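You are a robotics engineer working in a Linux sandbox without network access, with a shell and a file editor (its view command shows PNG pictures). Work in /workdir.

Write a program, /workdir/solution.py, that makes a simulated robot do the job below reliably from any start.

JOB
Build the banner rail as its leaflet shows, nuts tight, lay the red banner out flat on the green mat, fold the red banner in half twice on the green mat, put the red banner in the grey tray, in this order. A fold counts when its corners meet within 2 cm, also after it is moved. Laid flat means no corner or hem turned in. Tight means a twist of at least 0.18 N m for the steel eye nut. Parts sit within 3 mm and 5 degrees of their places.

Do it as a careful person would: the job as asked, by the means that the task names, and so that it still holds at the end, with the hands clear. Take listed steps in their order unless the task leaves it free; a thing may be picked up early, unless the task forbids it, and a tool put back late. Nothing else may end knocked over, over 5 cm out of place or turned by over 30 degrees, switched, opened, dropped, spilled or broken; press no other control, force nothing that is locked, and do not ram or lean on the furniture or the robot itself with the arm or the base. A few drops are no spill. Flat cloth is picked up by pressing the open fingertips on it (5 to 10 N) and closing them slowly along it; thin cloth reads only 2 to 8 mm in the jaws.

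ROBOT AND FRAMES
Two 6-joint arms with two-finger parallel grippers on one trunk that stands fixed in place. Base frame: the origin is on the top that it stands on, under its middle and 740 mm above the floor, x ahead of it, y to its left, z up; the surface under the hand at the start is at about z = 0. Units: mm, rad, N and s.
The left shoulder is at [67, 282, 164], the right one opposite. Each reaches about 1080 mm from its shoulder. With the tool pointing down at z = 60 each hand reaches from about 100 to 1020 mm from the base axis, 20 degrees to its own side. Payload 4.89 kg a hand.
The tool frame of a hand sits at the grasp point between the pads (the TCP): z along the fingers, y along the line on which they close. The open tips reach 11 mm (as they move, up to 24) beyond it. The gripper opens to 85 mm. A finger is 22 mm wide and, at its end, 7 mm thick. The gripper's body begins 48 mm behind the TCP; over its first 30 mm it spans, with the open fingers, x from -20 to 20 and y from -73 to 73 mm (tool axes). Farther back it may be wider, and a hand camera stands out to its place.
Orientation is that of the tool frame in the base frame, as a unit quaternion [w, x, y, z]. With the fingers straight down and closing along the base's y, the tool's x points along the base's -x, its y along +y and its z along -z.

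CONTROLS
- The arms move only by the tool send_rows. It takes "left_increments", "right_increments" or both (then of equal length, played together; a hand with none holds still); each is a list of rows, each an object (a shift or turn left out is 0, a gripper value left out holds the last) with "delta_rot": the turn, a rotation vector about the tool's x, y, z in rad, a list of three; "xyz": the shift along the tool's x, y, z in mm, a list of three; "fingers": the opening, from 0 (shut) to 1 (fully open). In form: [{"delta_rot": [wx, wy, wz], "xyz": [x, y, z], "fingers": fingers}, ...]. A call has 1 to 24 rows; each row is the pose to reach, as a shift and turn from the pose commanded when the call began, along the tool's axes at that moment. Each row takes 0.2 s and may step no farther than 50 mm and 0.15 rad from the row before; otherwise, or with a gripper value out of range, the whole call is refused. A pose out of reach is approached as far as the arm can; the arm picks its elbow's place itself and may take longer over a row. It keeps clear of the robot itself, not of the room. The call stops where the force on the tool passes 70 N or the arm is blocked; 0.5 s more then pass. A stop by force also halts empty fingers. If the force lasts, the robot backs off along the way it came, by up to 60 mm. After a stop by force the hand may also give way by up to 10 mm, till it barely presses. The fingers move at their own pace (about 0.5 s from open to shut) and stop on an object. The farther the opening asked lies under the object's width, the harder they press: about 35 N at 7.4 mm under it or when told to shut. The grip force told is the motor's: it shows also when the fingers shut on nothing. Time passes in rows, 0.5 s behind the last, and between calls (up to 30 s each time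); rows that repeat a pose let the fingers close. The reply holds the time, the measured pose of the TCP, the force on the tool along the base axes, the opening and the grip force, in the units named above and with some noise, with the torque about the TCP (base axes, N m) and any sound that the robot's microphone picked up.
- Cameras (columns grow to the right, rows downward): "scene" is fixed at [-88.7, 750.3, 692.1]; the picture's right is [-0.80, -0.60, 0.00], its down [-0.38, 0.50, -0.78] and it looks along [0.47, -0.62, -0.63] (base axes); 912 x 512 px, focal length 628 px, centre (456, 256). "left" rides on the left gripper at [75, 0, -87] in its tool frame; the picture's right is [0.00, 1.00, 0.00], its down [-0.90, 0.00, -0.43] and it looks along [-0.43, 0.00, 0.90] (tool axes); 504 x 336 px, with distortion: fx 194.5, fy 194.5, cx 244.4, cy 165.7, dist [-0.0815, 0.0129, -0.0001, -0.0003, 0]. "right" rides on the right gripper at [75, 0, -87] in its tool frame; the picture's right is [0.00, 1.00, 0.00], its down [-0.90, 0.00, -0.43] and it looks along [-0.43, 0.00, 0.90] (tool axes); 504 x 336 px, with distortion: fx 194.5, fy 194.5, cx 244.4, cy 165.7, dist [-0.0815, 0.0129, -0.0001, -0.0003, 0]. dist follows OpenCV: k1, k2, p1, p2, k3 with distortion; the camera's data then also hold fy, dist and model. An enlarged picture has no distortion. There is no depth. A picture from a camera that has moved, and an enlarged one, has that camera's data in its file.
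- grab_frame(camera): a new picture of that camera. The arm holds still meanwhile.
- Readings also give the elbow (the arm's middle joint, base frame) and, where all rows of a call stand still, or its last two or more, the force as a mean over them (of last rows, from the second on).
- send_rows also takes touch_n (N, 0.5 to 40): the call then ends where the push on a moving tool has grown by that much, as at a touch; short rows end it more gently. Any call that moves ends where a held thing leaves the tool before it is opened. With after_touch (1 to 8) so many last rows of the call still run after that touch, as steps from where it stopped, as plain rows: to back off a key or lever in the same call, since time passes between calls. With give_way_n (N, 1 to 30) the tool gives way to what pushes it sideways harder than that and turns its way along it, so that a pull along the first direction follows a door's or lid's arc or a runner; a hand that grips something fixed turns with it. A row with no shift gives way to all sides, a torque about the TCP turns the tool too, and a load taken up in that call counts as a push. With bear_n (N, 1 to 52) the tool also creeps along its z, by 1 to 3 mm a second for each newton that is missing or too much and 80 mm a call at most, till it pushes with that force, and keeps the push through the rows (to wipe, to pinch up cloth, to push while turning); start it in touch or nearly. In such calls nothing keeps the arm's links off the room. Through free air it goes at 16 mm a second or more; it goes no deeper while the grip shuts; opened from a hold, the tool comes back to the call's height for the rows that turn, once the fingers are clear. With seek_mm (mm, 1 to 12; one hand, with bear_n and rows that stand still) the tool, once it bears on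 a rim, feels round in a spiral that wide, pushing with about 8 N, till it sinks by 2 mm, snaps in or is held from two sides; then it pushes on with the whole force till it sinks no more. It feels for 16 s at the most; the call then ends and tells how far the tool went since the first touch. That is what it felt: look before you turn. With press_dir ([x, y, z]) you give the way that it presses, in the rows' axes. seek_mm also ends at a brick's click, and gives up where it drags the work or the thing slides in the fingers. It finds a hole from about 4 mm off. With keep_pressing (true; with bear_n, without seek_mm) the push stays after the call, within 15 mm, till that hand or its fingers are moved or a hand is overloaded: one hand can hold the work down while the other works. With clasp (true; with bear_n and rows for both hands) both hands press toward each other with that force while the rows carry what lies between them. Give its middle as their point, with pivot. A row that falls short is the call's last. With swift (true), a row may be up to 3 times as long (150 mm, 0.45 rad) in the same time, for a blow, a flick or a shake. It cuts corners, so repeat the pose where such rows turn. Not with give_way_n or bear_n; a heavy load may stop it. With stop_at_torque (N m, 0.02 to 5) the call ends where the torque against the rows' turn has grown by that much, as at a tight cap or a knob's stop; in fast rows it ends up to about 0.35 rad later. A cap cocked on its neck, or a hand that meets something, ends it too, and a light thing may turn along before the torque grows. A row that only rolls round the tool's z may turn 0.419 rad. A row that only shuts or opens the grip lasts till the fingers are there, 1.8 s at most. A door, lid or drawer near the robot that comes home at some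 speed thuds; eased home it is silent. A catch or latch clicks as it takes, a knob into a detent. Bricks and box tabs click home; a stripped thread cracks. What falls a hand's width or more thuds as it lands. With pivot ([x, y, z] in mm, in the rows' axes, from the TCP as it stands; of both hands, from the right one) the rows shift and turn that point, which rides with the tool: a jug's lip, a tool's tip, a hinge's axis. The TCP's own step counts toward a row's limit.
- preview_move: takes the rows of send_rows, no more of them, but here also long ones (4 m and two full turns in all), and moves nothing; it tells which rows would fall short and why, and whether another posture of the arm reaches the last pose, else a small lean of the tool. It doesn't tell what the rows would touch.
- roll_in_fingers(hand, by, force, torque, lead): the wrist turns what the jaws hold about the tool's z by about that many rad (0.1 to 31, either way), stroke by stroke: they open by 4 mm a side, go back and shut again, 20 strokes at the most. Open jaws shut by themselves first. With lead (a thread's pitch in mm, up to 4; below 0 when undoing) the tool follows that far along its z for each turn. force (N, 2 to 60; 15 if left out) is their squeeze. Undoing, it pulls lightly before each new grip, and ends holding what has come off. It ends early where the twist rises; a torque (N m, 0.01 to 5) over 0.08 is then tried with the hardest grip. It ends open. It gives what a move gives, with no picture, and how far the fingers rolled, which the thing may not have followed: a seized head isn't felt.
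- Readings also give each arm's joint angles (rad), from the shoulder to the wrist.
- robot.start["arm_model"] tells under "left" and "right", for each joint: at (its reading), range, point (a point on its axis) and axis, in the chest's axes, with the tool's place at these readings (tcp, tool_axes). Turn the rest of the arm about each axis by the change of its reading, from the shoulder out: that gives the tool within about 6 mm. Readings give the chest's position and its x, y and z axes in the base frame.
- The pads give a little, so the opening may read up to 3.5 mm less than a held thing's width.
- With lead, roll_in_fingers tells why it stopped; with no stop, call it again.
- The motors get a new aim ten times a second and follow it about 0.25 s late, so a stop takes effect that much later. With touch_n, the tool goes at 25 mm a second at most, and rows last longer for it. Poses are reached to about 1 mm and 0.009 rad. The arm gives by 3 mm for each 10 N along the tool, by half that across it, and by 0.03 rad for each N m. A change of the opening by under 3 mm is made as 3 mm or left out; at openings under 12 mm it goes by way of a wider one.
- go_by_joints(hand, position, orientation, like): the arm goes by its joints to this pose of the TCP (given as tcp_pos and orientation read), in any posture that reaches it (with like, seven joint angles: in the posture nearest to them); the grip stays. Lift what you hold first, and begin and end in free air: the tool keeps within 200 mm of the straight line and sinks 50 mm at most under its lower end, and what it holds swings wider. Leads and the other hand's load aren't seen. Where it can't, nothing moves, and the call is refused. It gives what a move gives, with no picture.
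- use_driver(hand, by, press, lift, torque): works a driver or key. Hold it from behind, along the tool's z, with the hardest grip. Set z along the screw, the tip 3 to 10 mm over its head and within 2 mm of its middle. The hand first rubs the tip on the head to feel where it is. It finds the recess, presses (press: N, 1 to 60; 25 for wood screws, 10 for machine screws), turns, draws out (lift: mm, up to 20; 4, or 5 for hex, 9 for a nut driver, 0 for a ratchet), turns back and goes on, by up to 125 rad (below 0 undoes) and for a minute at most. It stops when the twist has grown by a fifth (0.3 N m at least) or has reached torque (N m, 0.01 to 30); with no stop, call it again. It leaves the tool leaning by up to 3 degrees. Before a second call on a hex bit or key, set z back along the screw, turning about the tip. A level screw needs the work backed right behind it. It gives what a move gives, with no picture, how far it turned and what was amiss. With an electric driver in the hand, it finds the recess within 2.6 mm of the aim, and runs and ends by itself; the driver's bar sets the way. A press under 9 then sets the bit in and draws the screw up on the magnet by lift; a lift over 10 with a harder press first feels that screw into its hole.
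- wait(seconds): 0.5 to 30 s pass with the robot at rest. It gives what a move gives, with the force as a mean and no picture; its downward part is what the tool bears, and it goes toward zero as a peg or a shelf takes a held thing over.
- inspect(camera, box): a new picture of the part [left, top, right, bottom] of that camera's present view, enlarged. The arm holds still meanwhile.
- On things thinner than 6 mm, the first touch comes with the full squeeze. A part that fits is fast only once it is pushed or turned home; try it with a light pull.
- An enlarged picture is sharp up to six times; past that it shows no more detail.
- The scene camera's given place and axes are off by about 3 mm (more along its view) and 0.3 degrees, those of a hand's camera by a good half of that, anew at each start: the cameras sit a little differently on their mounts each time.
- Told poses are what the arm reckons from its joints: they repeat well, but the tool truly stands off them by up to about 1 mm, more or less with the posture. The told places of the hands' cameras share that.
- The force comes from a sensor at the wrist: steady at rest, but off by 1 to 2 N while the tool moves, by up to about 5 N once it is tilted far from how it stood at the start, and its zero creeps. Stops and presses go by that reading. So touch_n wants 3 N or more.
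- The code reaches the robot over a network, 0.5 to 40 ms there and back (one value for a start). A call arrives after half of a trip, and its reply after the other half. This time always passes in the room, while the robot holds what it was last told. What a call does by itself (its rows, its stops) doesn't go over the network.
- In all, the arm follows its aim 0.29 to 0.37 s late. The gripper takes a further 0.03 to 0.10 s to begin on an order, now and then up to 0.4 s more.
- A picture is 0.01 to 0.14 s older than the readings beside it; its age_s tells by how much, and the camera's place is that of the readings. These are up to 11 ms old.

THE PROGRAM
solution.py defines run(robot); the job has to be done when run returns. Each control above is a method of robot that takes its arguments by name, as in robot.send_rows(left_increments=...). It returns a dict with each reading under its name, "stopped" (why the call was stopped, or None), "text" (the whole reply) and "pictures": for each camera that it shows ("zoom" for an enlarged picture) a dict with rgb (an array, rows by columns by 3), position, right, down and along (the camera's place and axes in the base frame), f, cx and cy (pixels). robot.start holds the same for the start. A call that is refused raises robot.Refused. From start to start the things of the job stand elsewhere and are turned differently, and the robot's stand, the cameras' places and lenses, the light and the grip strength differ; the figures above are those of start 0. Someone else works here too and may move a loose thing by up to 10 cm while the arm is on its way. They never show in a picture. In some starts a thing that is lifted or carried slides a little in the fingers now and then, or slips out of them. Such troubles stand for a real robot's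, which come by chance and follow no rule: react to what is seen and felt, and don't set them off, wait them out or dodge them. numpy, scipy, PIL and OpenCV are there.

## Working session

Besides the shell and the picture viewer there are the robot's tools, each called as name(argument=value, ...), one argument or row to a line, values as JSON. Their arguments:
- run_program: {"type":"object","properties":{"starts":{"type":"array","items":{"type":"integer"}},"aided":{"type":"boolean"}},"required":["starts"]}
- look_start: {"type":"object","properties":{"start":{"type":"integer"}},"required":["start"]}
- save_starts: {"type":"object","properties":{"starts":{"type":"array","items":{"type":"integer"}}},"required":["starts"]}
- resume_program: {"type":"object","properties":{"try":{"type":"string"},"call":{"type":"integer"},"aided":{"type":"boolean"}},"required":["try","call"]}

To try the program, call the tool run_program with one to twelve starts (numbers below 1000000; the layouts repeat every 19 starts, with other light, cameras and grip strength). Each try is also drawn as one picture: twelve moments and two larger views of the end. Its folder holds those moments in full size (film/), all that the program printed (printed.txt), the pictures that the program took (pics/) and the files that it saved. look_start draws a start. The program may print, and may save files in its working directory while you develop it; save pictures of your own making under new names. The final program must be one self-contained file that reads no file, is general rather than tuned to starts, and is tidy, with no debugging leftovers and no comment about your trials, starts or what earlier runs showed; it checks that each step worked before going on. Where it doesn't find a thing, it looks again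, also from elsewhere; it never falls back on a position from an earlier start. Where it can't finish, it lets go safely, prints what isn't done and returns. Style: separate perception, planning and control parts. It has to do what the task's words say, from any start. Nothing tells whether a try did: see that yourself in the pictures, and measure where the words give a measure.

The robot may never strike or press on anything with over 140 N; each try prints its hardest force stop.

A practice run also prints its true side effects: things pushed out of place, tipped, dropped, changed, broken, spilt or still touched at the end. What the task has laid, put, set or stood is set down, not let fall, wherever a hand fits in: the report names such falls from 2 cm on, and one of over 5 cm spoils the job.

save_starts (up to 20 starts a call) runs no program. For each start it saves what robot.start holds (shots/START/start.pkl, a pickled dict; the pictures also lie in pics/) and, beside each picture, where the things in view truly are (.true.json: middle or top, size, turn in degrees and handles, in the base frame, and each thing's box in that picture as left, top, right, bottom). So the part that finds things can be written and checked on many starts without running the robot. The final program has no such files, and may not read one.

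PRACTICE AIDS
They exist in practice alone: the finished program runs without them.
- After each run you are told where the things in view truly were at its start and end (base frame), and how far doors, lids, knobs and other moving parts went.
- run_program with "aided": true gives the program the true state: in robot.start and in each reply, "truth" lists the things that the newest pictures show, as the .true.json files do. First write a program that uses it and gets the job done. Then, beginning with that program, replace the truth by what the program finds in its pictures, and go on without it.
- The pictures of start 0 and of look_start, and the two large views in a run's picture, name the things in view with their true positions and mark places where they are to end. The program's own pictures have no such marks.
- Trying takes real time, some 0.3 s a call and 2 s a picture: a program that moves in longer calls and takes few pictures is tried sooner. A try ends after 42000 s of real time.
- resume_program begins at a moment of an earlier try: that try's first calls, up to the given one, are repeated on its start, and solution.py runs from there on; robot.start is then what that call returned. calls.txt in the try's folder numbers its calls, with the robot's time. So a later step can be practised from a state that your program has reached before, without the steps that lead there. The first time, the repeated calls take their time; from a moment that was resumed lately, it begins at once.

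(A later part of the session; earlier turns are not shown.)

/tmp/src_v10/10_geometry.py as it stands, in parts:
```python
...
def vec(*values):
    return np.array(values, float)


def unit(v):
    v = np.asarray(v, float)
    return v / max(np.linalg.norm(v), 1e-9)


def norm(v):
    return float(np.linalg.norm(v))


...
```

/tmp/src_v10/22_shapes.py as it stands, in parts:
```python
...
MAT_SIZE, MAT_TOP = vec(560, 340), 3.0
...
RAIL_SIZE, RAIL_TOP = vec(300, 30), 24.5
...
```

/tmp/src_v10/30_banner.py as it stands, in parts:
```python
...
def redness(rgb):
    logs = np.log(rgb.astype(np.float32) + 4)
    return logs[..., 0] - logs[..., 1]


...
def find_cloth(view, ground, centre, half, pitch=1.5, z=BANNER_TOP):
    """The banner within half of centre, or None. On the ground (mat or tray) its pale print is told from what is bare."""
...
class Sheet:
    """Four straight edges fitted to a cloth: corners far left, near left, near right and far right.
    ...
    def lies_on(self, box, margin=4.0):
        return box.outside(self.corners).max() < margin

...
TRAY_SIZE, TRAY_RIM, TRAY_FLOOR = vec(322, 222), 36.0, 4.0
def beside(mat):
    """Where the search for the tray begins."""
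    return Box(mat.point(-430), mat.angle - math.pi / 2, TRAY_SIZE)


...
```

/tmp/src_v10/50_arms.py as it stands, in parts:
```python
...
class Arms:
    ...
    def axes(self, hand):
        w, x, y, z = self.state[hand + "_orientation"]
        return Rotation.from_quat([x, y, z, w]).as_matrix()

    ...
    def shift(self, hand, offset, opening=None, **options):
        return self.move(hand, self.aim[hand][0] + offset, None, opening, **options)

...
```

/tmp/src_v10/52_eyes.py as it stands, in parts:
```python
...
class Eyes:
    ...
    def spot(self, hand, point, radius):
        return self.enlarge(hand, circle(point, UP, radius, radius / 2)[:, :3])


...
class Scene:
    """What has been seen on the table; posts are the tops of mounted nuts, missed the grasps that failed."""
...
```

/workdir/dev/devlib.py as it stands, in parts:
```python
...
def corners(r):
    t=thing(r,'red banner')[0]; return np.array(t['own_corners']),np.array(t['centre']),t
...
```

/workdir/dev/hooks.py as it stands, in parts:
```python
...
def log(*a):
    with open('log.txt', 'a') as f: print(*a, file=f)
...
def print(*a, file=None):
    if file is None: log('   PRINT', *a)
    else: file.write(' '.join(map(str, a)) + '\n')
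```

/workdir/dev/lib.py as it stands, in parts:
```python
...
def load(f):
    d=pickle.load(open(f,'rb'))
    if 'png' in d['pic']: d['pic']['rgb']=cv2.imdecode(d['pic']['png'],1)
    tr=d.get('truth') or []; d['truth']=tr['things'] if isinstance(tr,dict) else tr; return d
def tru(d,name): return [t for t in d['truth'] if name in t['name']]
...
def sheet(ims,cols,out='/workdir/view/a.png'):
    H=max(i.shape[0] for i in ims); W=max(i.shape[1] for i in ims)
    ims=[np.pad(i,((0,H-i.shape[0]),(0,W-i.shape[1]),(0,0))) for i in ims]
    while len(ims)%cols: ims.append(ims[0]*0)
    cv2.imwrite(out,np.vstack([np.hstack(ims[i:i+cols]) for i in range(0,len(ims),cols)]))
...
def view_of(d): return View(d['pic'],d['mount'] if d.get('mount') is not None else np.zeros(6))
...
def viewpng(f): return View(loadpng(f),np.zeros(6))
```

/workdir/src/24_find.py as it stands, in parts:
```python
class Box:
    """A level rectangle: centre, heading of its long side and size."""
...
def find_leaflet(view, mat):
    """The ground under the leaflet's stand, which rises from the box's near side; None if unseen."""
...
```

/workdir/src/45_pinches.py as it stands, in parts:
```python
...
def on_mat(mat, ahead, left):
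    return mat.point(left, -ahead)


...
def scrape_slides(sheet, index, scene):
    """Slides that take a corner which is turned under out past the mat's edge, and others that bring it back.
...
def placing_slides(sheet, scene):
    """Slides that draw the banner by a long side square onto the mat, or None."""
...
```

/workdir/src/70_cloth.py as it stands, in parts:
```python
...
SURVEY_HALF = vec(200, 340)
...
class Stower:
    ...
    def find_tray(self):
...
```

```bash
cd /workdir && cat > dev/ts.py <<'EOF'
exec(open('/workdir/dev/lib.py').read())
import re
def spread_of(sheet,index):
    cloth,corner=sheet.cloth,sheet.corners[index]
    hems=np.array([unit(sheet.corners[k]-corner) for k in (index-1,index-3)])
    out=-unit(hems.sum(0))
    near=(cloth.depths>6)&(np.linalg.norm(cloth.plan.xy-corner,axis=-1)<90)
    border=cloth.plan.xy[near&(cloth.redness<np.percentile(cloth.redness[near],60)-0.4)]
    if len(border)<30: return None,None
    top=border[np.argsort(-border@out)[:3]].mean(0)-INS*hems.sum(0)
    ring=cloth.outline[np.linalg.norm(cloth.outline-corner,axis=1)<45]
    pts=[top]
    for h in hems:
        beyond=ring[(ring-top)@h<-3]
        if len(beyond): pts.append(beyond[np.argmax(beyond@out)])
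    return max(norm(a-b) for a in pts for b in pts),top
INS=17
res=[]
for run in sys.argv[1:]:
  for R in sorted(glob.glob('/workdir/runs/%s_start*'%run)):
    L=open(R+'/log.txt').read().split('\n'); ml=[l for l in L if l.startswith('mat [box')]
    if not ml: continue
    m=re.match(r'mat \[box \(([-\d.]+),([-\d.]+)\) ([-\d.]+)',ml[0]); mat=Box(vec(float(m[1]),float(m[2])),math.radians(float(m[3])),MAT_SIZE); seen=set()
    for i,l in enumerate(L):
        tr='C tray' in l
        if tr or ('STEP survey' in l and '/S' in l and 0.2<float(l.split()[4].split('/')[0])<0.3):
            name=[x for x in L[:i] if '  pic ' in x][-1].split()[-1]
            if name in seen: continue
            seen.add(name)
            d=load(R+'/'+name+'.pkl'); T=np.array(tru(d,'red banner')[0]['own_corners']); v=view_of(d)
            S=max(norm(a-b) for a in T for b in T); S2=max(norm((a-b)[:2]) for a in T for b in T)
            if tr:
                t=tru(d,'grey tray')
                if not t: continue
                t=t[0]; g=Box(vec(*t.get('top',t.get('centre'))[:2]),math.radians(t['yaw']+90),TRAY_SIZE)
                c=find_cloth(v,Box(g.xy,g.angle,TRAY_SIZE-24),g.xy,200,z=TRAY_FLOOR+5); k=0
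            else: g=mat; c=find_cloth(v,mat,mat.xy,SURVEY_HALF); k=2
            if c is None: continue
            s=Sheet(c,g)
            if norm(s.corners[k]-T[:,:2].mean(0))>40: continue
            e,top=spread_of(s,k)
            if e is None: print(R[-12:],'tray' if tr else 'mat ','S%.0f'%S,'no border'); continue
            j=np.argmin(np.linalg.norm(T[:,:2]-top,axis=1))
            print(R[-12:],'tray' if tr else 'mat ','S%.0f S2 %.0f est %.0f'%(S,S2,e),'top err',(top-T[j,:2]).round(0),'z',T[:,2]); res.append((tr,S,e))
res=np.array(res)
for t in (0,1):
    r=res[res[:,0]==t]; print(t,len(r),np.mean(r[:,2]-r[:,1]),np.std(r[:,2]-r[:,1]))
EOF
python dev/ts.py 058 064 074
```

```text
058_start300 mat  S10 S2 10 est 7 top err [-1. -0.] z [8. 4. 6. 6.]
058_start300 tray S10 S2 9 est 7 top err [-2. -1.] z [9. 5. 6. 7.]
058_start301 mat  S17 S2 17 est 15 top err [-3.  1.] z [9. 4. 6. 6.]
058_start302 mat  S16 S2 16 est 10 top err [1. 2.] z [9. 4. 6. 7.]
058_start302 tray S6 S2 6 est 4 top err [0. 1.] z [9. 5. 7. 8.]
058_start303 mat  S13 S2 13 est 6 top err [-1.  1.] z [9. 4. 6. 6.]
058_start303 tray S21 S2 16 est 12 top err [ 1. -1.] z [20.  5.  9.  8.]
058_start304 mat  S13 S2 13 est 8 top err [-0.  0.] z [7. 4. 6. 6.]
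058_start304 tray S8 S2 8 est 43 top err [-0.  3.] z [9. 5. 8. 9.]
058_start305 mat  S14 S2 14 est 8 top err [-2.  3.] z [9. 4. 6. 7.]
058_start305 tray S15 S2 14 est 9 top err [-0.  2.] z [10.  5.  7.  8.]
058_start306 mat  S17 S2 17 est 10 top err [-1. -1.] z [9. 5. 7. 7.]
058_start310 mat  S17 S2 15 est 12 top err [-3. -2.] z [14.  4.  6.  6.]
058_start310 tray S17 S2 14 est 13 top err [-2. -1.] z [18.  5.  7.  8.]
058_start311 mat  S19 no border
058_start311 tray S15 no border
064_start330 mat  S19 no border
064_start330 tray S16 no border
064_start330 tray S16 no border
064_start331 mat  S16 S2 14 est 15 top err [-1. -2.] z [12.  4.  6.  4.]
064_start331 tray S13 S2 11 est 13 top err [-2. -0.] z [14.  5.  7.  6.]
064_start331 tray S13 S2 11 est 11 top err [-2. -0.] z [14.  5.  7.  6.]
064_start332 mat  S20 S2 20 est 16 top err [-2.  2.] z [ 8.  4.  6. 13.]
064_start332 tray S15 S2 14 est 20 top err [-1.  3.] z [10.  5.  6. 13.]
064_start332 tray S15 S2 14 est 23 top err [-0.  3.] z [10.  5.  6. 13.]
064_start333 mat  S17 S2 16 est 12 top err [-0. -0.] z [ 7.  8. 11.  5.]
064_start333 tray S23 S2 21 est 19 top err [ 2. -1.] z [10. 11. 19.  9.]
064_start333 tray S23 S2 21 est 19 top err [ 1. -1.] z [10. 11. 19.  9.]
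064_start334 mat  S19 S2 18 est 16 top err [-4.  2.] z [10.  4.  6.  5.]
064_start334 tray S14 S2 13 est 10 top err [-3.  4.] z [11.  5.  6.  6.]
064_start334 tray S14 S2 13 est 14 top err [-1.  4.] z [11.  5.  6.  6.]
064_start335 mat  S13 S2 13 est 12 top err [-2.  1.] z [9. 4. 6. 7.]
064_start335 tray S18 S2 15 est 12 top err [-0.  2.] z [14.  5. 11. 11.]
064_start335 tray S18 S2 15 est 13 top err [-0.  2.] z [14.  5. 11. 11.]
064_start336 mat  S16 S2 16 est 12 top err [-2. -0.] z [7. 4. 6. 7.]
064_start336 tray S10 S2 9 est 8 top err [ 1. -1.] z [9. 5. 7. 8.]
064_start336 tray S10 S2 9 est 8 top err [ 2. -1.] z [9. 5. 7. 8.]
064_start337 mat  S12 S2 12 est 6 top err [-3. -3.] z [9. 4. 6. 7.]
064_start337 tray S11 S2 11 est 5 top err [ 0. -2.] z [11.  5.  6. 10.]
064_start337 tray S11 S2 11 est 6 top err [ 0. -2.] z [11.  5.  6. 10.]
064_start338 mat  S15 S2 14 est 9 top err [-0.  3.] z [10.  4.  6.  7.]
064_start338 tray S12 S2 12 est 6 top err [0. 0.] z [11.  5.  7.  8.]
064_start338 tray S12 S2 12 est 7 top err [0. 1.] z [11.  5.  7.  8.]
064_start339 mat  S13 S2 13 est 5 top err [-2.  2.] z [9. 4. 5. 6.]
064_start339 tray S10 S2 8 est 3 top err [ 2. -1.] z [12.  5.  6.  7.]
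064_start339 tray S10 S2 8 est 42 top err [ 2. -1.] z [12.  5.  6.  7.]
064_start340 mat  S32 S2 32 est 19 top err [-0.  2.] z [9. 5. 6. 6.]
064_start340 tray S25 S2 24 est 14 top err [-1. -1.] z [12.  6. 10. 12.]
064_start340 tray S25 S2 24 est 14 top err [-1. -1.] z [12.  6. 10. 12.]
064_start341 mat  S16 S2 15 est 11 top err [ 0. -5.] z [ 8. 15. 10.  4.]
074_start342 mat  S13 S2 13 est 5 top err [-1. -2.] z [9. 4. 7. 7.]
074_start342 tray S15 S2 14 est 4 top err [-3. -3.] z [10.  5.  8.  8.]
074_start343 mat  S16 S2 16 est 8 top err [ 2. -3.] z [11.  4.  6. 10.]
074_start343 tray S10 S2 9 est 19 top err [-2. -1.] z [12.  5.  7. 13.]
074_start344 mat  S15 S2 15 est 4 top err [-3. -1.] z [10.  7. 10.  9.]
074_start346 mat  S22 S2 21 est 7 top err [ 2. -3.] z [13.  6.  8. 17.]
074_start346 tray S19 S2 18 est 6 top err [-2. -2.] z [15.  9. 10. 20.]
074_start347 mat  S20 no border
074_start348 mat  S12 S2 11 est 9 top err [-3.  3.] z [9. 4. 6. 6.]
074_start348 tray S9 S2 9 est 6 top err [-1.  1.] z [10.  5.  7.  8.]
074_start349 mat  S14 S2 14 est 9 top err [-2. -2.] z [ 4. 12. 11.  4.]
074_start349 tray S15 S2 14 est 20 top err [-3.  4.] z [ 5. 12. 13.  5.]
074_start350 mat  S13 S2 13 est 7 top err [1. 0.] z [9. 7. 8. 9.]
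074_start350 tray S17 S2 17 est 12 top err [ 2. -2.] z [11.  8. 10. 11.]
074_start351 mat  S13 S2 13 est 9 top err [ 0. -0.] z [12.  4.  9. 12.]
074_start351 tray S21 S2 19 est 35 top err [1. 0.] z [13.  5.  8. 16.]
0 27 -5.7955880620900135 3.138224658958825
1 33 -0.8044897603740689 10.52654522550082
```

```bash
cd /workdir && python - <<'EOF'
s=open('dev/ts.py').read()
a=s.index("    ring=cloth.outline"); b=s.index("INS=17")
s=s[:a]+'''    ring=(cloth.outline-top)@hems.T
    ring=ring[np.abs(ring).max(1)<40]
    juts=[-ring[(ring[:,1-k]>8)&(ring[:,1-k]<28),k].min() for k in (0,1)]
    global HEMS,JUTS; HEMS,JUTS=hems,np.array(juts)
    return norm(np.maximum(juts,0)),top
'''+s[b:]
s=s.replace("'top err',(top-T[j,:2]).round(0),'z',T[:,2])","'top err',((top-T[j,:2])@HEMS.T).round(0),'juts',JUTS.round(0),'true',(-((T[:,:2]-T[j,:2])@HEMS.T).min(0)).round(0),'z',T[:,2])").replace("INS=17","INS=16")
s=s.replace("if name in seen: continue","if name in seen or (tr and 'tray' in seen): continue\n            if tr: seen.add('tray')")
open('dev/ts.py','w').write(s)
EOF
python dev/ts.py 055 056 058 064 074
```

```text
055_start228 mat  S15 S2 15 est 8 top err [-4.  3.] juts [2. 8.] true [6. 4.] z [9. 4. 6. 7.]
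055_start228 tray S15 S2 15 est 9 top err [ 3. -2.] juts [5. 7.] true [-0. 13.] z [9. 5. 7. 8.]
055_start229 mat  S13 S2 13 est 9 top err [ 1. -1.] juts [3. 8.] true [-0.  7.] z [9. 4. 6. 6.]
055_start229 mat  S17 S2 16 est 9 top err [0. 1.] juts [3. 8.] true [-0.  6.] z [9. 4. 6. 7.]
055_start229 mat  S22 S2 22 est 8 top err [-1.  2.] juts [3. 8.] true [-0.  7.] z [7. 4. 5. 6.]
055_start231 mat  S12 S2 11 est 9 top err [3. 2.] juts [3. 9.] true [1. 6.] z [15.  4.  6. 10.]
055_start232 mat  S29 no border
055_start233 mat  S15 no border
055_start233 tray S11 no border
055_start240 mat  S10 S2 10 est 4 top err [ 1. -1.] juts [2. 4.] true [3. 7.] z [7. 4. 6. 7.]
055_start240 tray S28 S2 28 est 20 top err [0. 0.] juts [ 2. 20.] true [-0. 22.] z [10.  5.  7.  8.]
055_start241 mat  S12 S2 11 est 9 top err [3. 2.] juts [1. 9.] true [-0.  9.] z [10.  4.  6.  6.]
055_start241 tray S12 S2 10 est 8 top err [-2.  3.] juts [2. 8.] true [-0. 10.] z [11.  5.  9. 11.]
055_start243 mat  S9 S2 9 est 6 top err [1. 1.] juts [3. 5.] true [1. 3.] z [8. 4. 6. 7.]
055_start243 tray S8 S2 6 est 8 top err [-0.  4.] juts [5. 6.] true [6. 2.] z [10.  5.  8.  9.]
055_start245 mat  S15 S2 15 est 11 top err [4. 2.] juts [ 2. 11.] true [-0. 11.] z [9. 4. 6. 7.]
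056_start248 mat  S12 S2 12 est 7 top err [-2. -1.] juts [3. 7.] true [5. 6.] z [7. 4. 6. 7.]
056_start248 tray S31 S2 26 est 0 top err [-12.  -7.] juts [  0. -10.] true [11. -0.] z [21.  5.  5.  5.]
056_start250 mat  S13 S2 13 est 11 top err [-1.  1.] juts [ 3. 10.] true [ 2. 12.] z [8. 4. 6. 8.]
056_start267 mat  S13 S2 13 est 9 top err [ 1. -0.] juts [2. 8.] true [-0.  9.] z [10.  4.  6.  6.]
056_start267 tray S21 S2 9 est 7 top err [-3.  6.] juts [5. 5.] true [-0. -0.] z [31. 11. 12. 13.]
056_start278 mat  S15 S2 15 est 11 top err [-3. -2.] juts [ 2. 11.] true [-0. 13.] z [8. 4. 6. 7.]
056_start278 mat  S35 S2 35 est 36 top err [-5.  1.] juts [ 7. 35.] true [ 8. 35.] z [10.  4.  6.  6.]
056_start281 mat  S11 S2 9 est 7 top err [-2.  2.] juts [2. 6.] true [0. 6.] z [12.  4.  8. 12.]
056_start281 tray S35 S2 35 est 32 top err [ 2. -5.] juts [ 4. 32.] true [ 0. 33.] z [17.  5. 12. 17.]
058_start300 mat  S10 S2 10 est 7 top err [ 1. -0.] juts [3. 7.] true [-0.  7.] z [8. 4. 6. 6.]
058_start300 tray S10 S2 9 est 9 top err [3. 0.] juts [3. 8.] true [-0.  8.] z [9. 5. 6. 7.]
058_start301 mat  S17 S2 17 est 12 top err [ 2. -2.] juts [ 3. 11.] true [-0. 13.] z [9. 4. 6. 6.]
058_start302 mat  S16 S2 16 est 11 top err [3. 2.] juts [ 3. 11.] true [-0. 11.] z [9. 4. 6. 7.]
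058_start302 tray S6 S2 6 est 7 top err [0. 2.] juts [3. 6.] true [-0.  5.] z [9. 5. 7. 8.]
058_start303 mat  S13 S2 13 est 9 top err [ 2. -0.] juts [3. 8.] true [-0.  9.] z [9. 4. 6. 6.]
058_start303 tray S21 S2 16 est 15 top err [-0.  0.] juts [ 5. 14.] true [ 0. 15.] z [20.  5.  9.  8.]
058_start304 mat  S13 S2 13 est 8 top err [1. 1.] juts [2. 7.] true [-0.  8.] z [7. 4. 6. 6.]
058_start304 tray S8 S2 8 est 8 top err [2. 3.] juts [3. 8.] true [-0.  7.] z [9. 5. 8. 9.]
058_start305 mat  S14 S2 14 est 7 top err [-4. -2.] juts [3. 7.] true [8. 9.] z [9. 4. 6. 7.]
058_start305 tray S15 S2 14 est 12 top err [2. 3.] juts [ 3. 12.] true [-0. 12.] z [10.  5.  7.  8.]
058_start306 mat  S17 S2 17 est 12 top err [1. 0.] juts [ 3. 12.] true [-0. 12.] z [9. 5. 7. 7.]
058_start310 mat  S17 S2 15 est 10 top err [-1. -2.] juts [ 3. 10.] true [-0. 11.] z [14.  4.  6.  6.]
058_start310 tray S17 S2 14 est 15 top err [ 2. -0.] juts [ 2. 15.] true [-0. 13.] z [18.  5.  7.  8.]
058_start311 mat  S19 no border
058_start311 tray S15 no border
064_start330 mat  S19 no border
064_start330 tray S16 no border
064_start331 mat  S16 S2 14 est 8 top err [-1. -0.] juts [4. 7.] true [4. 7.] z [12.  4.  6.  4.]
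064_start331 tray S13 S2 11 est 8 top err [3. 1.] juts [4. 7.] true [0. 5.] z [14.  5.  7.  6.]
064_start332 mat  S20 S2 20 est 12 top err [ 3. -0.] juts [ 1. 12.] true [-0. 13.] z [ 8.  4.  6. 13.]
064_start332 tray S15 S2 14 est 16 top err [1. 3.] juts [ 5. 15.] true [-0. 12.] z [10.  5.  6. 13.]
064_start333 mat  S17 S2 16 est 12 top err [1. 1.] juts [ 1. 12.] true [-0. 12.] z [ 7.  8. 11.  5.]
064_start333 tray S23 S2 21 est 21 top err [-1.  1.] juts [ 4. 20.] true [-0. 20.] z [10. 11. 19.  9.]
064_start334 mat  S19 S2 18 est 10 top err [ 3. -3.] juts [2. 9.] true [-0.  9.] z [10.  4.  6.  5.]
064_start334 tray S14 S2 13 est 11 top err [3. 4.] juts [ 5. 10.] true [3. 8.] z [11.  5.  6.  6.]
064_start335 mat  S13 S2 13 est 11 top err [ 2. -1.] juts [ 1. 11.] true [-0. 10.] z [9. 4. 6. 7.]
064_start335 tray S18 S2 15 est 17 top err [1. 3.] juts [ 4. 16.] true [-0. 15.] z [14.  5. 11. 11.]
064_start336 mat  S16 S2 16 est 10 top err [ 1. -1.] juts [2. 9.] true [-0. 11.] z [7. 4. 6. 7.]
064_start336 tray S10 S2 9 est 8 top err [-0.  0.] juts [1. 7.] true [-0.  8.] z [9. 5. 7. 8.]
064_start337 mat  S12 S2 12 est 8 top err [-2. -2.] juts [3. 7.] true [0. 9.] z [9. 4. 6. 7.]
064_start337 tray S11 S2 11 est 8 top err [ 0. -1.] juts [3. 7.] true [4. 8.] z [11.  5.  6. 10.]
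064_start338 mat  S15 S2 14 est 8 top err [4. 1.] juts [2. 8.] true [-0.  9.] z [10.  4.  6.  7.]
064_start338 tray S12 S2 12 est 8 top err [1. 1.] juts [3. 8.] true [-0.  9.] z [11.  5.  7.  8.]
064_start339 mat  S13 S2 13 est 9 top err [ 2. -1.] juts [3. 8.] true [-0.  9.] z [9. 4. 5. 6.]
064_start339 tray S10 S2 8 est 8 top err [-1.  0.] juts [3. 8.] true [3. 7.] z [12.  5.  6.  7.]
064_start340 mat  S32 S2 32 est 13 top err [3. 1.] juts [ 2. 13.] true [-0. 13.] z [9. 5. 6. 6.]
064_start340 tray S25 S2 24 est 15 top err [ 2. -0.] juts [ 2. 14.] true [-0. 14.] z [12.  6. 10. 12.]
064_start341 mat  S16 S2 15 est 8 top err [-4.  2.] juts [1. 8.] true [5. 5.] z [ 8. 15. 10.  4.]
074_start342 mat  S13 S2 13 est 10 top err [-1. -0.] juts [3. 9.] true [-0.  9.] z [9. 4. 7. 7.]
074_start342 tray S15 S2 14 est 13 top err [ 4. -3.] juts [ 3. 13.] true [ 2. 13.] z [10.  5.  8.  8.]
074_start343 mat  S16 S2 16 est 7 top err [-3. -1.] juts [4. 6.] true [6. 7.] z [11.  4.  6. 10.]
074_start343 tray S10 S2 9 est 8 top err [3. 0.] juts [4. 7.] true [-0.  7.] z [12.  5.  7. 13.]
074_start344 mat  S15 S2 15 est 8 top err [-1. -2.] juts [2. 8.] true [-0.  9.] z [10.  7. 10.  9.]
074_start346 mat  S22 S2 21 est 13 top err [-2.  3.] juts [ 4. 12.] true [6. 7.] z [13.  6.  8. 17.]
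074_start346 tray S19 S2 18 est 12 top err [ 3. -1.] juts [ 3. 12.] true [-0. 11.] z [15.  9. 10. 20.]
074_start347 mat  S20 no border
074_start348 mat  S12 S2 11 est 6 top err [-3. -3.] juts [3. 5.] true [7. 8.] z [9. 4. 6. 6.]
074_start348 tray S9 S2 9 est 7 top err [2. 1.] juts [2. 6.] true [-0.  8.] z [10.  5.  7.  8.]
074_start349 mat  S14 S2 14 est 8 top err [-1. -1.] juts [3. 8.] true [5. 9.] z [ 4. 12. 11.  4.]
074_start349 tray S15 S2 14 est 8 top err [ 4. -3.] juts [6. 6.] true [-0. 13.] z [ 5. 12. 13.  5.]
074_start350 mat  S13 S2 13 est 9 top err [1. 2.] juts [1. 9.] true [-0.  9.] z [9. 7. 8. 9.]
074_start350 tray S17 S2 17 est 13 top err [-1. -1.] juts [ 1. 13.] true [-0. 15.] z [11.  8. 10. 11.]
074_start351 mat  S13 S2 13 est 11 top err [1. 1.] juts [ 2. 11.] true [-0. 12.] z [12.  4.  9. 12.]
074_start351 tray S21 S2 19 est 16 top err [0. 1.] juts [ 4. 16.] true [ 1. 19.] z [13.  5.  8. 16.]
0 42 -5.667196726979422 3.2453031036850364
1 30 -4.57520297451785 5.825079021582213
```

```bash
cd /workdir && cat > dev/rq.py <<'EOF'
exec(open('/workdir/dev/lib.py').read())
R='/workdir/runs/065_start1009'; mat=Box(vec(372,-100),math.pi/2,MAT_SIZE); scene=Scene(); scene.mat=mat
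v=viewpng(R+'/pics/004_right.png'); scene.leaflet=find_leaflet(v,mat); scene.tray=find_tray(v,beside(mat),vec(260,200)); scene.rail=Box(on_mat(mat,0,335),0,RAIL_SIZE)
print(scene.leaflet.xy,scene.leaflet.size,scene.tray.xy)
sh=lambda ss:ss and ' '.join('%s%s+%s tilt%.2f'%(s.hand[0],s.spot.round(),s.shift.round(),math.acos(-s.axes[2,2])) for s in ss)
for n in map(int,sys.argv[1:]):
    c=find_cloth(viewpng(R+'/pics/%d_zoom.png'%n),mat,mat.xy,SURVEY_HALF); s=Sheet(c,mat); print(n,s.corners.round().tolist(),np.round(s.gaps))
    if not s.lies_on(mat,8): print('   place',sh(placing_slides(s,scene)))
    else:
        m=scrape_slides(s,int(np.argmax(s.gaps)),scene); print('   scrape',m and [sh(x) for x in m])
EOF
python dev/rq.py 705 716 724 731 738 948 960 967 974 985 995 1005 1037 1048 1058 1068 1079; sed -n '985,1030p' runs/065_start1009/calls.txt | tr '\n' ';'
```

```text
[641.5 210. ] [452. 195.] [ 447.59 -512.96]
705 [[488.0, 177.0], [214.0, 174.0], [221.0, -261.0], [493.0, -251.0]] [ 4. 13.  3.  4.]
   scrape ['l[262. 134.]+[-48.  -1.] tilt0.00 r[ 269. -227.]+[-48.  -1.] tilt0.12', 'l[395. 141.]+[53.  1.] tilt0.00 r[ 402. -220.]+[53.  1.] tilt0.00']
716 [[483.0, 205.0], [212.0, 166.0], [273.0, -266.0], [542.0, -218.0]] [5. 4. 3. 3.]
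   place l[243. 143.]+[ 24. -14.] tilt0.00 r[ 296. -234.]+[-29. -16.] tilt0.12
724 [[483.0, 207.0], [219.0, 166.0], [268.0, -265.0], [541.0, -218.0]] [7. 4. 3. 2.]
   place l[250. 142.]+[ 18. -13.] tilt0.00 r[ 292. -234.]+[-24. -16.] tilt0.12
731 [[484.0, 205.0], [223.0, 165.0], [263.0, -264.0], [536.0, -223.0]] [4. 3. 3. 5.]
   place l[253. 142.]+[ 14. -13.] tilt0.00 r[ 287. -233.]+[-21. -17.] tilt0.12
738 [[486.0, 203.0], [225.0, 166.0], [257.0, -265.0], [530.0, -229.0]] [3. 3. 4. 4.]
   place l[254. 142.]+[ 10. -12.] tilt0.00 r[ 282. -234.]+[-18. -16.] tilt0.12
948 [[521.0, 176.0], [246.0, 185.0], [233.0, -253.0], [508.0, -251.0]] [ 3. 14.  5. 14.]
   scrape ['l[295. 144.]+[-84.   3.] tilt0.00 r[ 284. -220.]+[-84.   3.] tilt0.24', 'l[391. 145.]+[89. -3.] tilt0.00 r[ 379. -219.]+[89. -3.] tilt0.00']
960 [[555.0, 189.0], [284.0, 193.0], [273.0, -243.0], [542.0, -242.0]] [ 1. 13.  3.  5.]
   place l[318. 158.]+[-41. -36.] tilt0.00 r[ 301. -216.]+[-31. -34.] tilt0.12
967 [[516.0, 172.0], [241.0, 161.0], [246.0, -268.0], [518.0, -261.0]] [ 2. 12.  1.  9.]
   scrape ['l[288. 123.]+[-76.  -3.] tilt0.00 r[ 292. -233.]+[-76.  -3.] tilt0.24', 'l[395. 132.]+[81.  3.] tilt0.00 r[ 400. -224.]+[81.  3.] tilt0.00']
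974 [[521.0, 166.0], [246.0, 163.0], [246.0, -272.0], [520.0, -268.0]] [ 2. 12.  3.  4.]
   scrape ['l[294. 124.]+[-84.  -1.] tilt0.00 r[ 293. -238.]+[-84.  -1.] tilt0.24', 'l[392. 130.]+[89.  1.] tilt0.00 r[ 391. -232.]+[89.  1.] tilt0.00']
985 [[507.0, 214.0], [231.0, 150.0], [332.0, -278.0], [580.0, -207.0]] [ 2.  4.  5. 28.]
   place l[265. 129.]+[ 6. -0.] tilt0.00 r[ 353. -243.]+[-82.  -6.] tilt0.12
995 [[508.0, 205.0], [238.0, 157.0], [301.0, -269.0], [567.0, -225.0]] [2. 3. 1. 9.]
   place l[269. 135.]+[ 1. -5.] tilt0.00 r[ 323. -239.]+[-55. -12.] tilt0.12
1005 [[509.0, 193.0], [240.0, 161.0], [272.0, -269.0], [547.0, -240.0]] [2. 2. 1. 6.]
   place l[268. 137.]+[ 1. -7.] tilt0.00 r[ 296. -240.]+[-28. -11.] tilt0.12
1037 [[529.0, 166.0], [254.0, 175.0], [236.0, -255.0], [506.0, -267.0]] [ 3. 14.  1.  3.]
   scrape ['l[302. 133.]+[-92.   3.] tilt0.00 r[ 287. -223.]+[-92.   3.] tilt0.24', 'l[391. 135.]+[97. -3.] tilt0.00 r[ 375. -221.]+[97. -3.] tilt0.00']
1048 [[529.0, 213.0], [251.0, 170.0], [320.0, -264.0], [570.0, -210.0]] [ 1.  4.  4. 22.]
   place l[283. 147.]+[-13. -17.] tilt0.00 r[ 343. -231.]+[-72. -19.] tilt0.12
1058 [[514.0, 216.0], [239.0, 158.0], [323.0, -262.0], [576.0, -208.0]] [ 3.  2.  3. 26.]
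   place l[270. 138.]+[-1. -7.] tilt0.00 r[ 344. -230.]+[-74. -20.] tilt0.12
1068 [[510.0, 216.0], [236.0, 157.0], [323.0, -262.0], [577.0, -207.0]] [ 3.  2.  2. 28.]
   place l[267. 137.]+[ 2. -6.] tilt0.00 r[ 343. -231.]+[-74. -20.] tilt0.12
1079 [[510.0, 216.0], [236.0, 157.0], [323.0, -263.0], [577.0, -207.0]] [ 3.  2.  1. 28.]
   place l[267. 136.]+[ 2. -6.] tilt0.00 r[ 343. -232.]+[-74. -19.] tilt0.12
985 1632.7 s inspect;986 1635.0 s send_rows;987 1635.0 s inspect;988 1636.3 s send_rows;989 1639.3 s send_rows;990 1640.4 s send_rows;991 1642.6 s send_rows;992 1642.6 s inspect;993 1642.7 s grab_frame;994 1644.9 s send_rows;995 1644.9 s inspect;996 1647.9 s send_rows;997 1647.9 s inspect;998 1649.2 s send_rows;999 1652.3 s send_rows;1000 1653.3 s send_rows;1001 1655.5 s send_rows;1002 1655.5 s inspect;1003 1655.6 s grab_frame;1004 1657.8 s send_rows;1005 1657.8 s inspect;1006 1660.9 s send_rows;1007 1660.9 s inspect;1008 1662.2 s send_rows;1009 1665.2 s send_rows;1010 1666.2 s send_rows;1011 1668.4 s send_rows;1012 1668.4 s inspect;1013 1668.5 s grab_frame;1014 1670.0 s send_rows;1015 1670.0 s inspect;1016 1671.7 s send_rows;1017 1671.8 s inspect;1018 1673.0 s send_rows;1019 1676.3 s send_rows;1020 1677.5 s send_rows;1021 1680.8 s send_rows;1022 1682.0 s send_rows;1023 1683.3 s send_rows;1024 1686.5 s send_rows;1025 1689.0 s send_rows;1026 1690.2 s send_rows;1027 1691.9 s send_rows;1028 1691.9 s inspect;1029 1694.5 s send_rows;1030 1694.5 s inspect;
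```

```bash
cd /workdir && python - <<'EOF'
import glob,re,numpy as np
for f in sorted(glob.glob('runs/06[0-4]_start*/log.txt')+glob.glob('runs/074_start*/log.txt')+glob.glob('runs/036_start*/log.txt')):
    rows=[]
    for l in open(f):
        if 'look_over<survey' in l:
            m=re.findall(r'F\(([-\d.]+),([-\d.]+),([-\d.]+)\)',l)
            if len(m)==2: rows.append((float(l.split()[1]),float(m[0][2]),float(m[1][2])))
    if rows and rows[-1][0]>300:
        r=np.array(rows); print(f.split('/')[1],'t %.0f'%r[-1,0],'Fz left',r[:,1][[0,len(r)//2,-2,-1] if len(r)>1 else [0]],'right',r[:,2][[0,len(r)//2,-2,-1] if len(r)>1 else [0]])
EOF
grep -n "press(" src/*.py; grep -B1 -A6 "= slide" runs/074_start346/log.txt | cut -c1-190 | sed -n 1,40p
```

```text
036_start100 t 633 Fz left [-0.3 -0.7 -1.  -0.6] right [-0.1  0.1 -0.2  0.1]
036_start102 t 682 Fz left [ 0.   0.  -0.3 -0.3] right [ 0.1  0.6 -0.6  0.2]
036_start104 t 633 Fz left [ 0.1 -0.6 -1.  -0.8] right [-0.6 -0.5 -0.5 -0.2]
036_start106 t 620 Fz left [ 0.5  0.3 -0.5  0.7] right [ 0.2 -0.4 -0.6  0.1]
036_start109 t 660 Fz left [0.  0.  0.3 0.7] right [-0.1 -0.1  0.1  0. ]
036_start110 t 636 Fz left [ 0.   0.4 -0.3  0. ] right [-0.3 -0.8 -0.5 -0.3]
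036_start112 t 636 Fz left [0.2 0.  0.5 0.3] right [ 0.3  0.  -0.5 -1. ]
036_start113 t 715 Fz left [ 0.2  0.  -0.4 -0.1] right [ 0.2 -0.2 -0.3 -0.1]
036_start96 t 629 Fz left [-0.2 -0.6 -0.5 -0.9] right [0.  0.5 0.3 0.8]
036_start97 t 642 Fz left [-0.1  0.3  0.   0.2] right [ 0.2 -0.5 -0.7 -0.3]
036_start98 t 546 Fz left [ 0.6  0.3  0.3 -0.2] right [0.  0.9 0.4 0.8]
064_start330 t 324 Fz left [ 0.2 -0.9  0.5  0.3] right [-0.1 -0.1 -0.1  0.3]
064_start333 t 340 Fz left [-0.1  0.4  0.1  0.3] right [0.3 0.9 0.1 0.2]
064_start341 t 406 Fz left [0.4 0.3 0.5 0.5] right [-0.1 -0.4 -1.  -0.8]
074_start344 t 301 Fz left [-0.3 -0.3 -0.1  0. ] right [ 0.  -0.1 -0.7 -0.5]
074_start345 t 316 Fz left [-0.3  0.2  0.   0.2] right [ 0.2 -0.7  0.3  0.2]
src/70_cloth.py:97:    def press(self, strokes, force, gap):
src/70_cloth.py:112:        self.press(strokes, 7.0, thickness)
src/70_cloth.py:122:        self.press({pinch.hand: [(-pinch.inward * share * (pinch.drift * pinch.opening / 2 + extra), pinch.opening * share)
src/70_cloth.py:143:        self.press({slide.hand: [(slide.shift * k / count, None) for k in range(1, count + 1)] for slide in slides}, 6.0, 6.0)
src/70_cloth.py:151:        self.press({wipe.hand: [] for wipe in wipes}, 8.0, 4.0)
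src/70_cloth.py:504:        self.fingers.press({"left": []}, 7.0, 9.0)
   = sheet sides (436.3,271.2,427.7,275.7) gaps (2.9,30.4,2.4,16.4) dents (2.6,28.6,34.9,3.7) skew 15 (446.4,154.6) (176.4,129.6) (192.3,-297.7) (467.5,-281.1)
   = slide l(224.2,87.6)+(5.8,-25.7) r(217.9,-269.5)+(-9.1,-29.5)
53 83.7 come_over<come_down  l(223.8,87.8,101.7) F(0.4,0.6,0.7) T0.01 j-0.83 w30.0 r(270.1,-269.7,104.1) F(0.2,-0.5,0.3) T0.00 j0.04 w30.0 
54   pic 013_expect_unmoved
55 85.0 come_down<slide  l(224.2,87.9,31.4) F(0.6,1.1,1.1) T0.01 j-0.83 w30.0 r(233.6,-269.3,34.8) F(0.1,-0.6,0.0) T-0.01 j0.05 w30.0 
56 87.3 press<slide bear_n=6 l(230.3,62.8,29.4) F(0.4,2.8,5.8) T-0.01 j-0.79 w30.5 r(221.7,-298.5,29.8) F(0.9,0.4,2.2) T0.00 j-0.04 w30.0 
57 88.3 rise<slide  l(230.2,63.1,70.7) F(0.5,1.5,0.4) T0.00 j-0.79 w30.0 r(221.1,-298.7,70.2) F(0.4,-0.2,-0.4) T0.00 j-0.04 w30.0 
   = PLA
--
   = sheet sides (435.6,276.8,432.9,272.1) gaps (2.5,15.8,2.6,8.6) dents (8.7,5.2,3.2,4.5) skew 2 (485.4,82.4) (208.6,79.7) (211.5,-353.2) (483.5,-353.2)
   = slide l(236.6,51.5)+(-4.3,5.1) r(230.3,-334.5)+(-8.9,0.0)
84 133.6 come_over<come_down  l(236.3,51.3,102.4) F(0.4,0.3,1.1) T0.01 j0.79 w20.0 r(278.4,-284.1,104.9) F(-0.2,0.4,0.6) T0.06 j-0.43 w20.0 
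85   pic 019_expect_unmoved
86 134.9 come_down<slide  l(236.5,51.6,33.0) F(0.4,1.4,1.0) T0.00 j0.79 w14.0 r(246.2,-318.8,35.1) F(-0.5,0.7,-0.1) T0.09 j-0.50 w14.0 
87 137.0 press<slide bear_n=6 l(233.1,56.9,29.3) F(1.4,-0.1,3.7) T0.00 j0.79 w14.0 r(235.2,-320.5,30.5) F(1.0,0.0,3.2) T0.04 j-0.50 w14.0 
88 138.1 rise<slide  l(232.4,57.8,68.8) F(0.5,0.7,0.8) T0.00 j0.79 w14.0 r(235.3,-320.1,70.7) F(-0.5,0.2,-0.1) T0.05 j-0.50 w14.0 
   = STR
--
   = sheet sides (433.9,275.8,438.2,276.2) gaps (1.2,15.9,2.7,11.9) dents (7.2,4.3,1.6,3.0) skew 3 (484.9,79.2) (209.1,83.5) (203.0,-354.7) (479.2,-354.7)
   = slide l(260.9,42.7)+(-100.0,1.5) r(256.8,-250.9)+(-100.0,1.5)
91 141.5 come_over<come_down  l(260.1,43.2,102.4) F(0.5,0.5,1.3) T0.00 j0.76 w30.0 r(309.0,-251.4,105.1) F(0.4,-0.3,0.2) T0.00 j0.09 w30.0 
92   pic 021_expect_unmoved
93 142.8 come_down<slide  l(260.8,42.8,32.1) F(0.1,0.7,1.3) T0.01 j0.76 w30.0 r(272.9,-250.4,34.5) F(0.5,-0.4,0.6) T0.00 j0.10 w30.0 
94 146.3 press<slide bear_n=6 l(161.6,44.8,28.1) F(2.2,0.4,6.4) T-0.02 j0.95 w30.0 r(172.1,-249.1,33.6) F(0.2,-0.2,0.3) T0.00 j0.14 w30.0 
95 147.3 rise<slide  l(161.3,46.5,69.4) F(0.6,0.8,1.5) T0.00 j0.95 w30.0 r(171.7,-248.4,74.2) F(0.0,-0.1,-0.1) T-0.01 j0.14 w30.0 
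   = slide l(339.4,46.5)+(105.0,-1.6) r(334.3,-317.2)+(105.0,-1.6)
96 148.8 come_over<come_down  l(339.8,46.2,102.9) F(0.4,1.4,0.2) T0.03 j0.63 w30.0 r(334.8,-316.8,102.7) F(-0.3,-0.1,-0.2) T-0.01 j-0.11 w30.0 
97 150.1 come_down<slide  l(339.6,47.0,32.7) F(0.8,0.9,1.3) T0.01 j0.63 w30.0 r(334.1,-316.6,32.3) F(-0.5,0.4,0.4) T0.00 j-0.10 w30.0 
98 153.5 press<slide bear_n=6 l(444.7,44.3,27.9) F(-1.4,0.8,6.6) T-0.01 j0.51 w30.0 r(439.3,-318.3,27.9) F(-1.2,0.5,2.1) T-0.01 j-0.08 w30.0 
99 154.6 rise<slide  l(444.6,44.1,69.1) F(0.6,0.3,1.3) T0.00 j0.52 w30.0 r(439.0,-317.9,67.4) F(-0.6,0.0,-0.4) T-0.02 j-0.08 w30.0 
   = SCR
100 156.5 look_over<survey  l(350.4,290.1,280.0) F(1.2,0.2,1.3) T0.01 j-0.02 w44.0 r(297.9,-148.6,369.4) F(-0.5,-0.5,-0.7) T-0.01 j0.48 w44.0 
--
   = sheet sides (429.1,277.5,439.0,270.8) gaps (1.4,5.8,3.1,8.7) dents (10.3,3.5,1.7,2.9) skew 4 (476.2,107.8) (201.4,69.1) (269.8,-364.5) (536.4,-317.0)
   = slide l(234.7,44.5)+(-15.1,18.0) r(292.3,-332.9)+(-76.2,17.6)
105 159.5 come_over<come_down  l(234.9,44.6,103.0) F(0.9,0.8,1.5) T0.01 j0.81 w30.0 r(345.1,-332.8,103.6) F(0.0,-0.4,0.2) T-0.01 j-0.11 w30.0 
106   pic 025_expect_unmoved
107 160.8 come_down<slide  l(235.1,44.3,32.2) F(0.8,0.8,1.0) T0.02 j0.81 w30.0 r(308.7,-332.4,34.1) F(0.0,-0.4,0.1) T0.00 j-0.12 w30.0 
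108 163.9 press<slide bear_n=6 l(220.3,61.9,28.1) F(1.7,-0.9,6.2) T0.01 j0.80 w30.0 r(231.3,-315.2,30.0) F(2.0,-0.6,6.8) T-0.02 j-0.10 w30.5 
109 164.9 rise<slide  l(219.9,62.2,69.2) F(0.4,0.4,1.2) T0.01 j0.80 w30.0 r(231.3,-314.8,70.1) F(0.1,-0.5,-0.3) T-0.04 j-0.09 w30.0 
```

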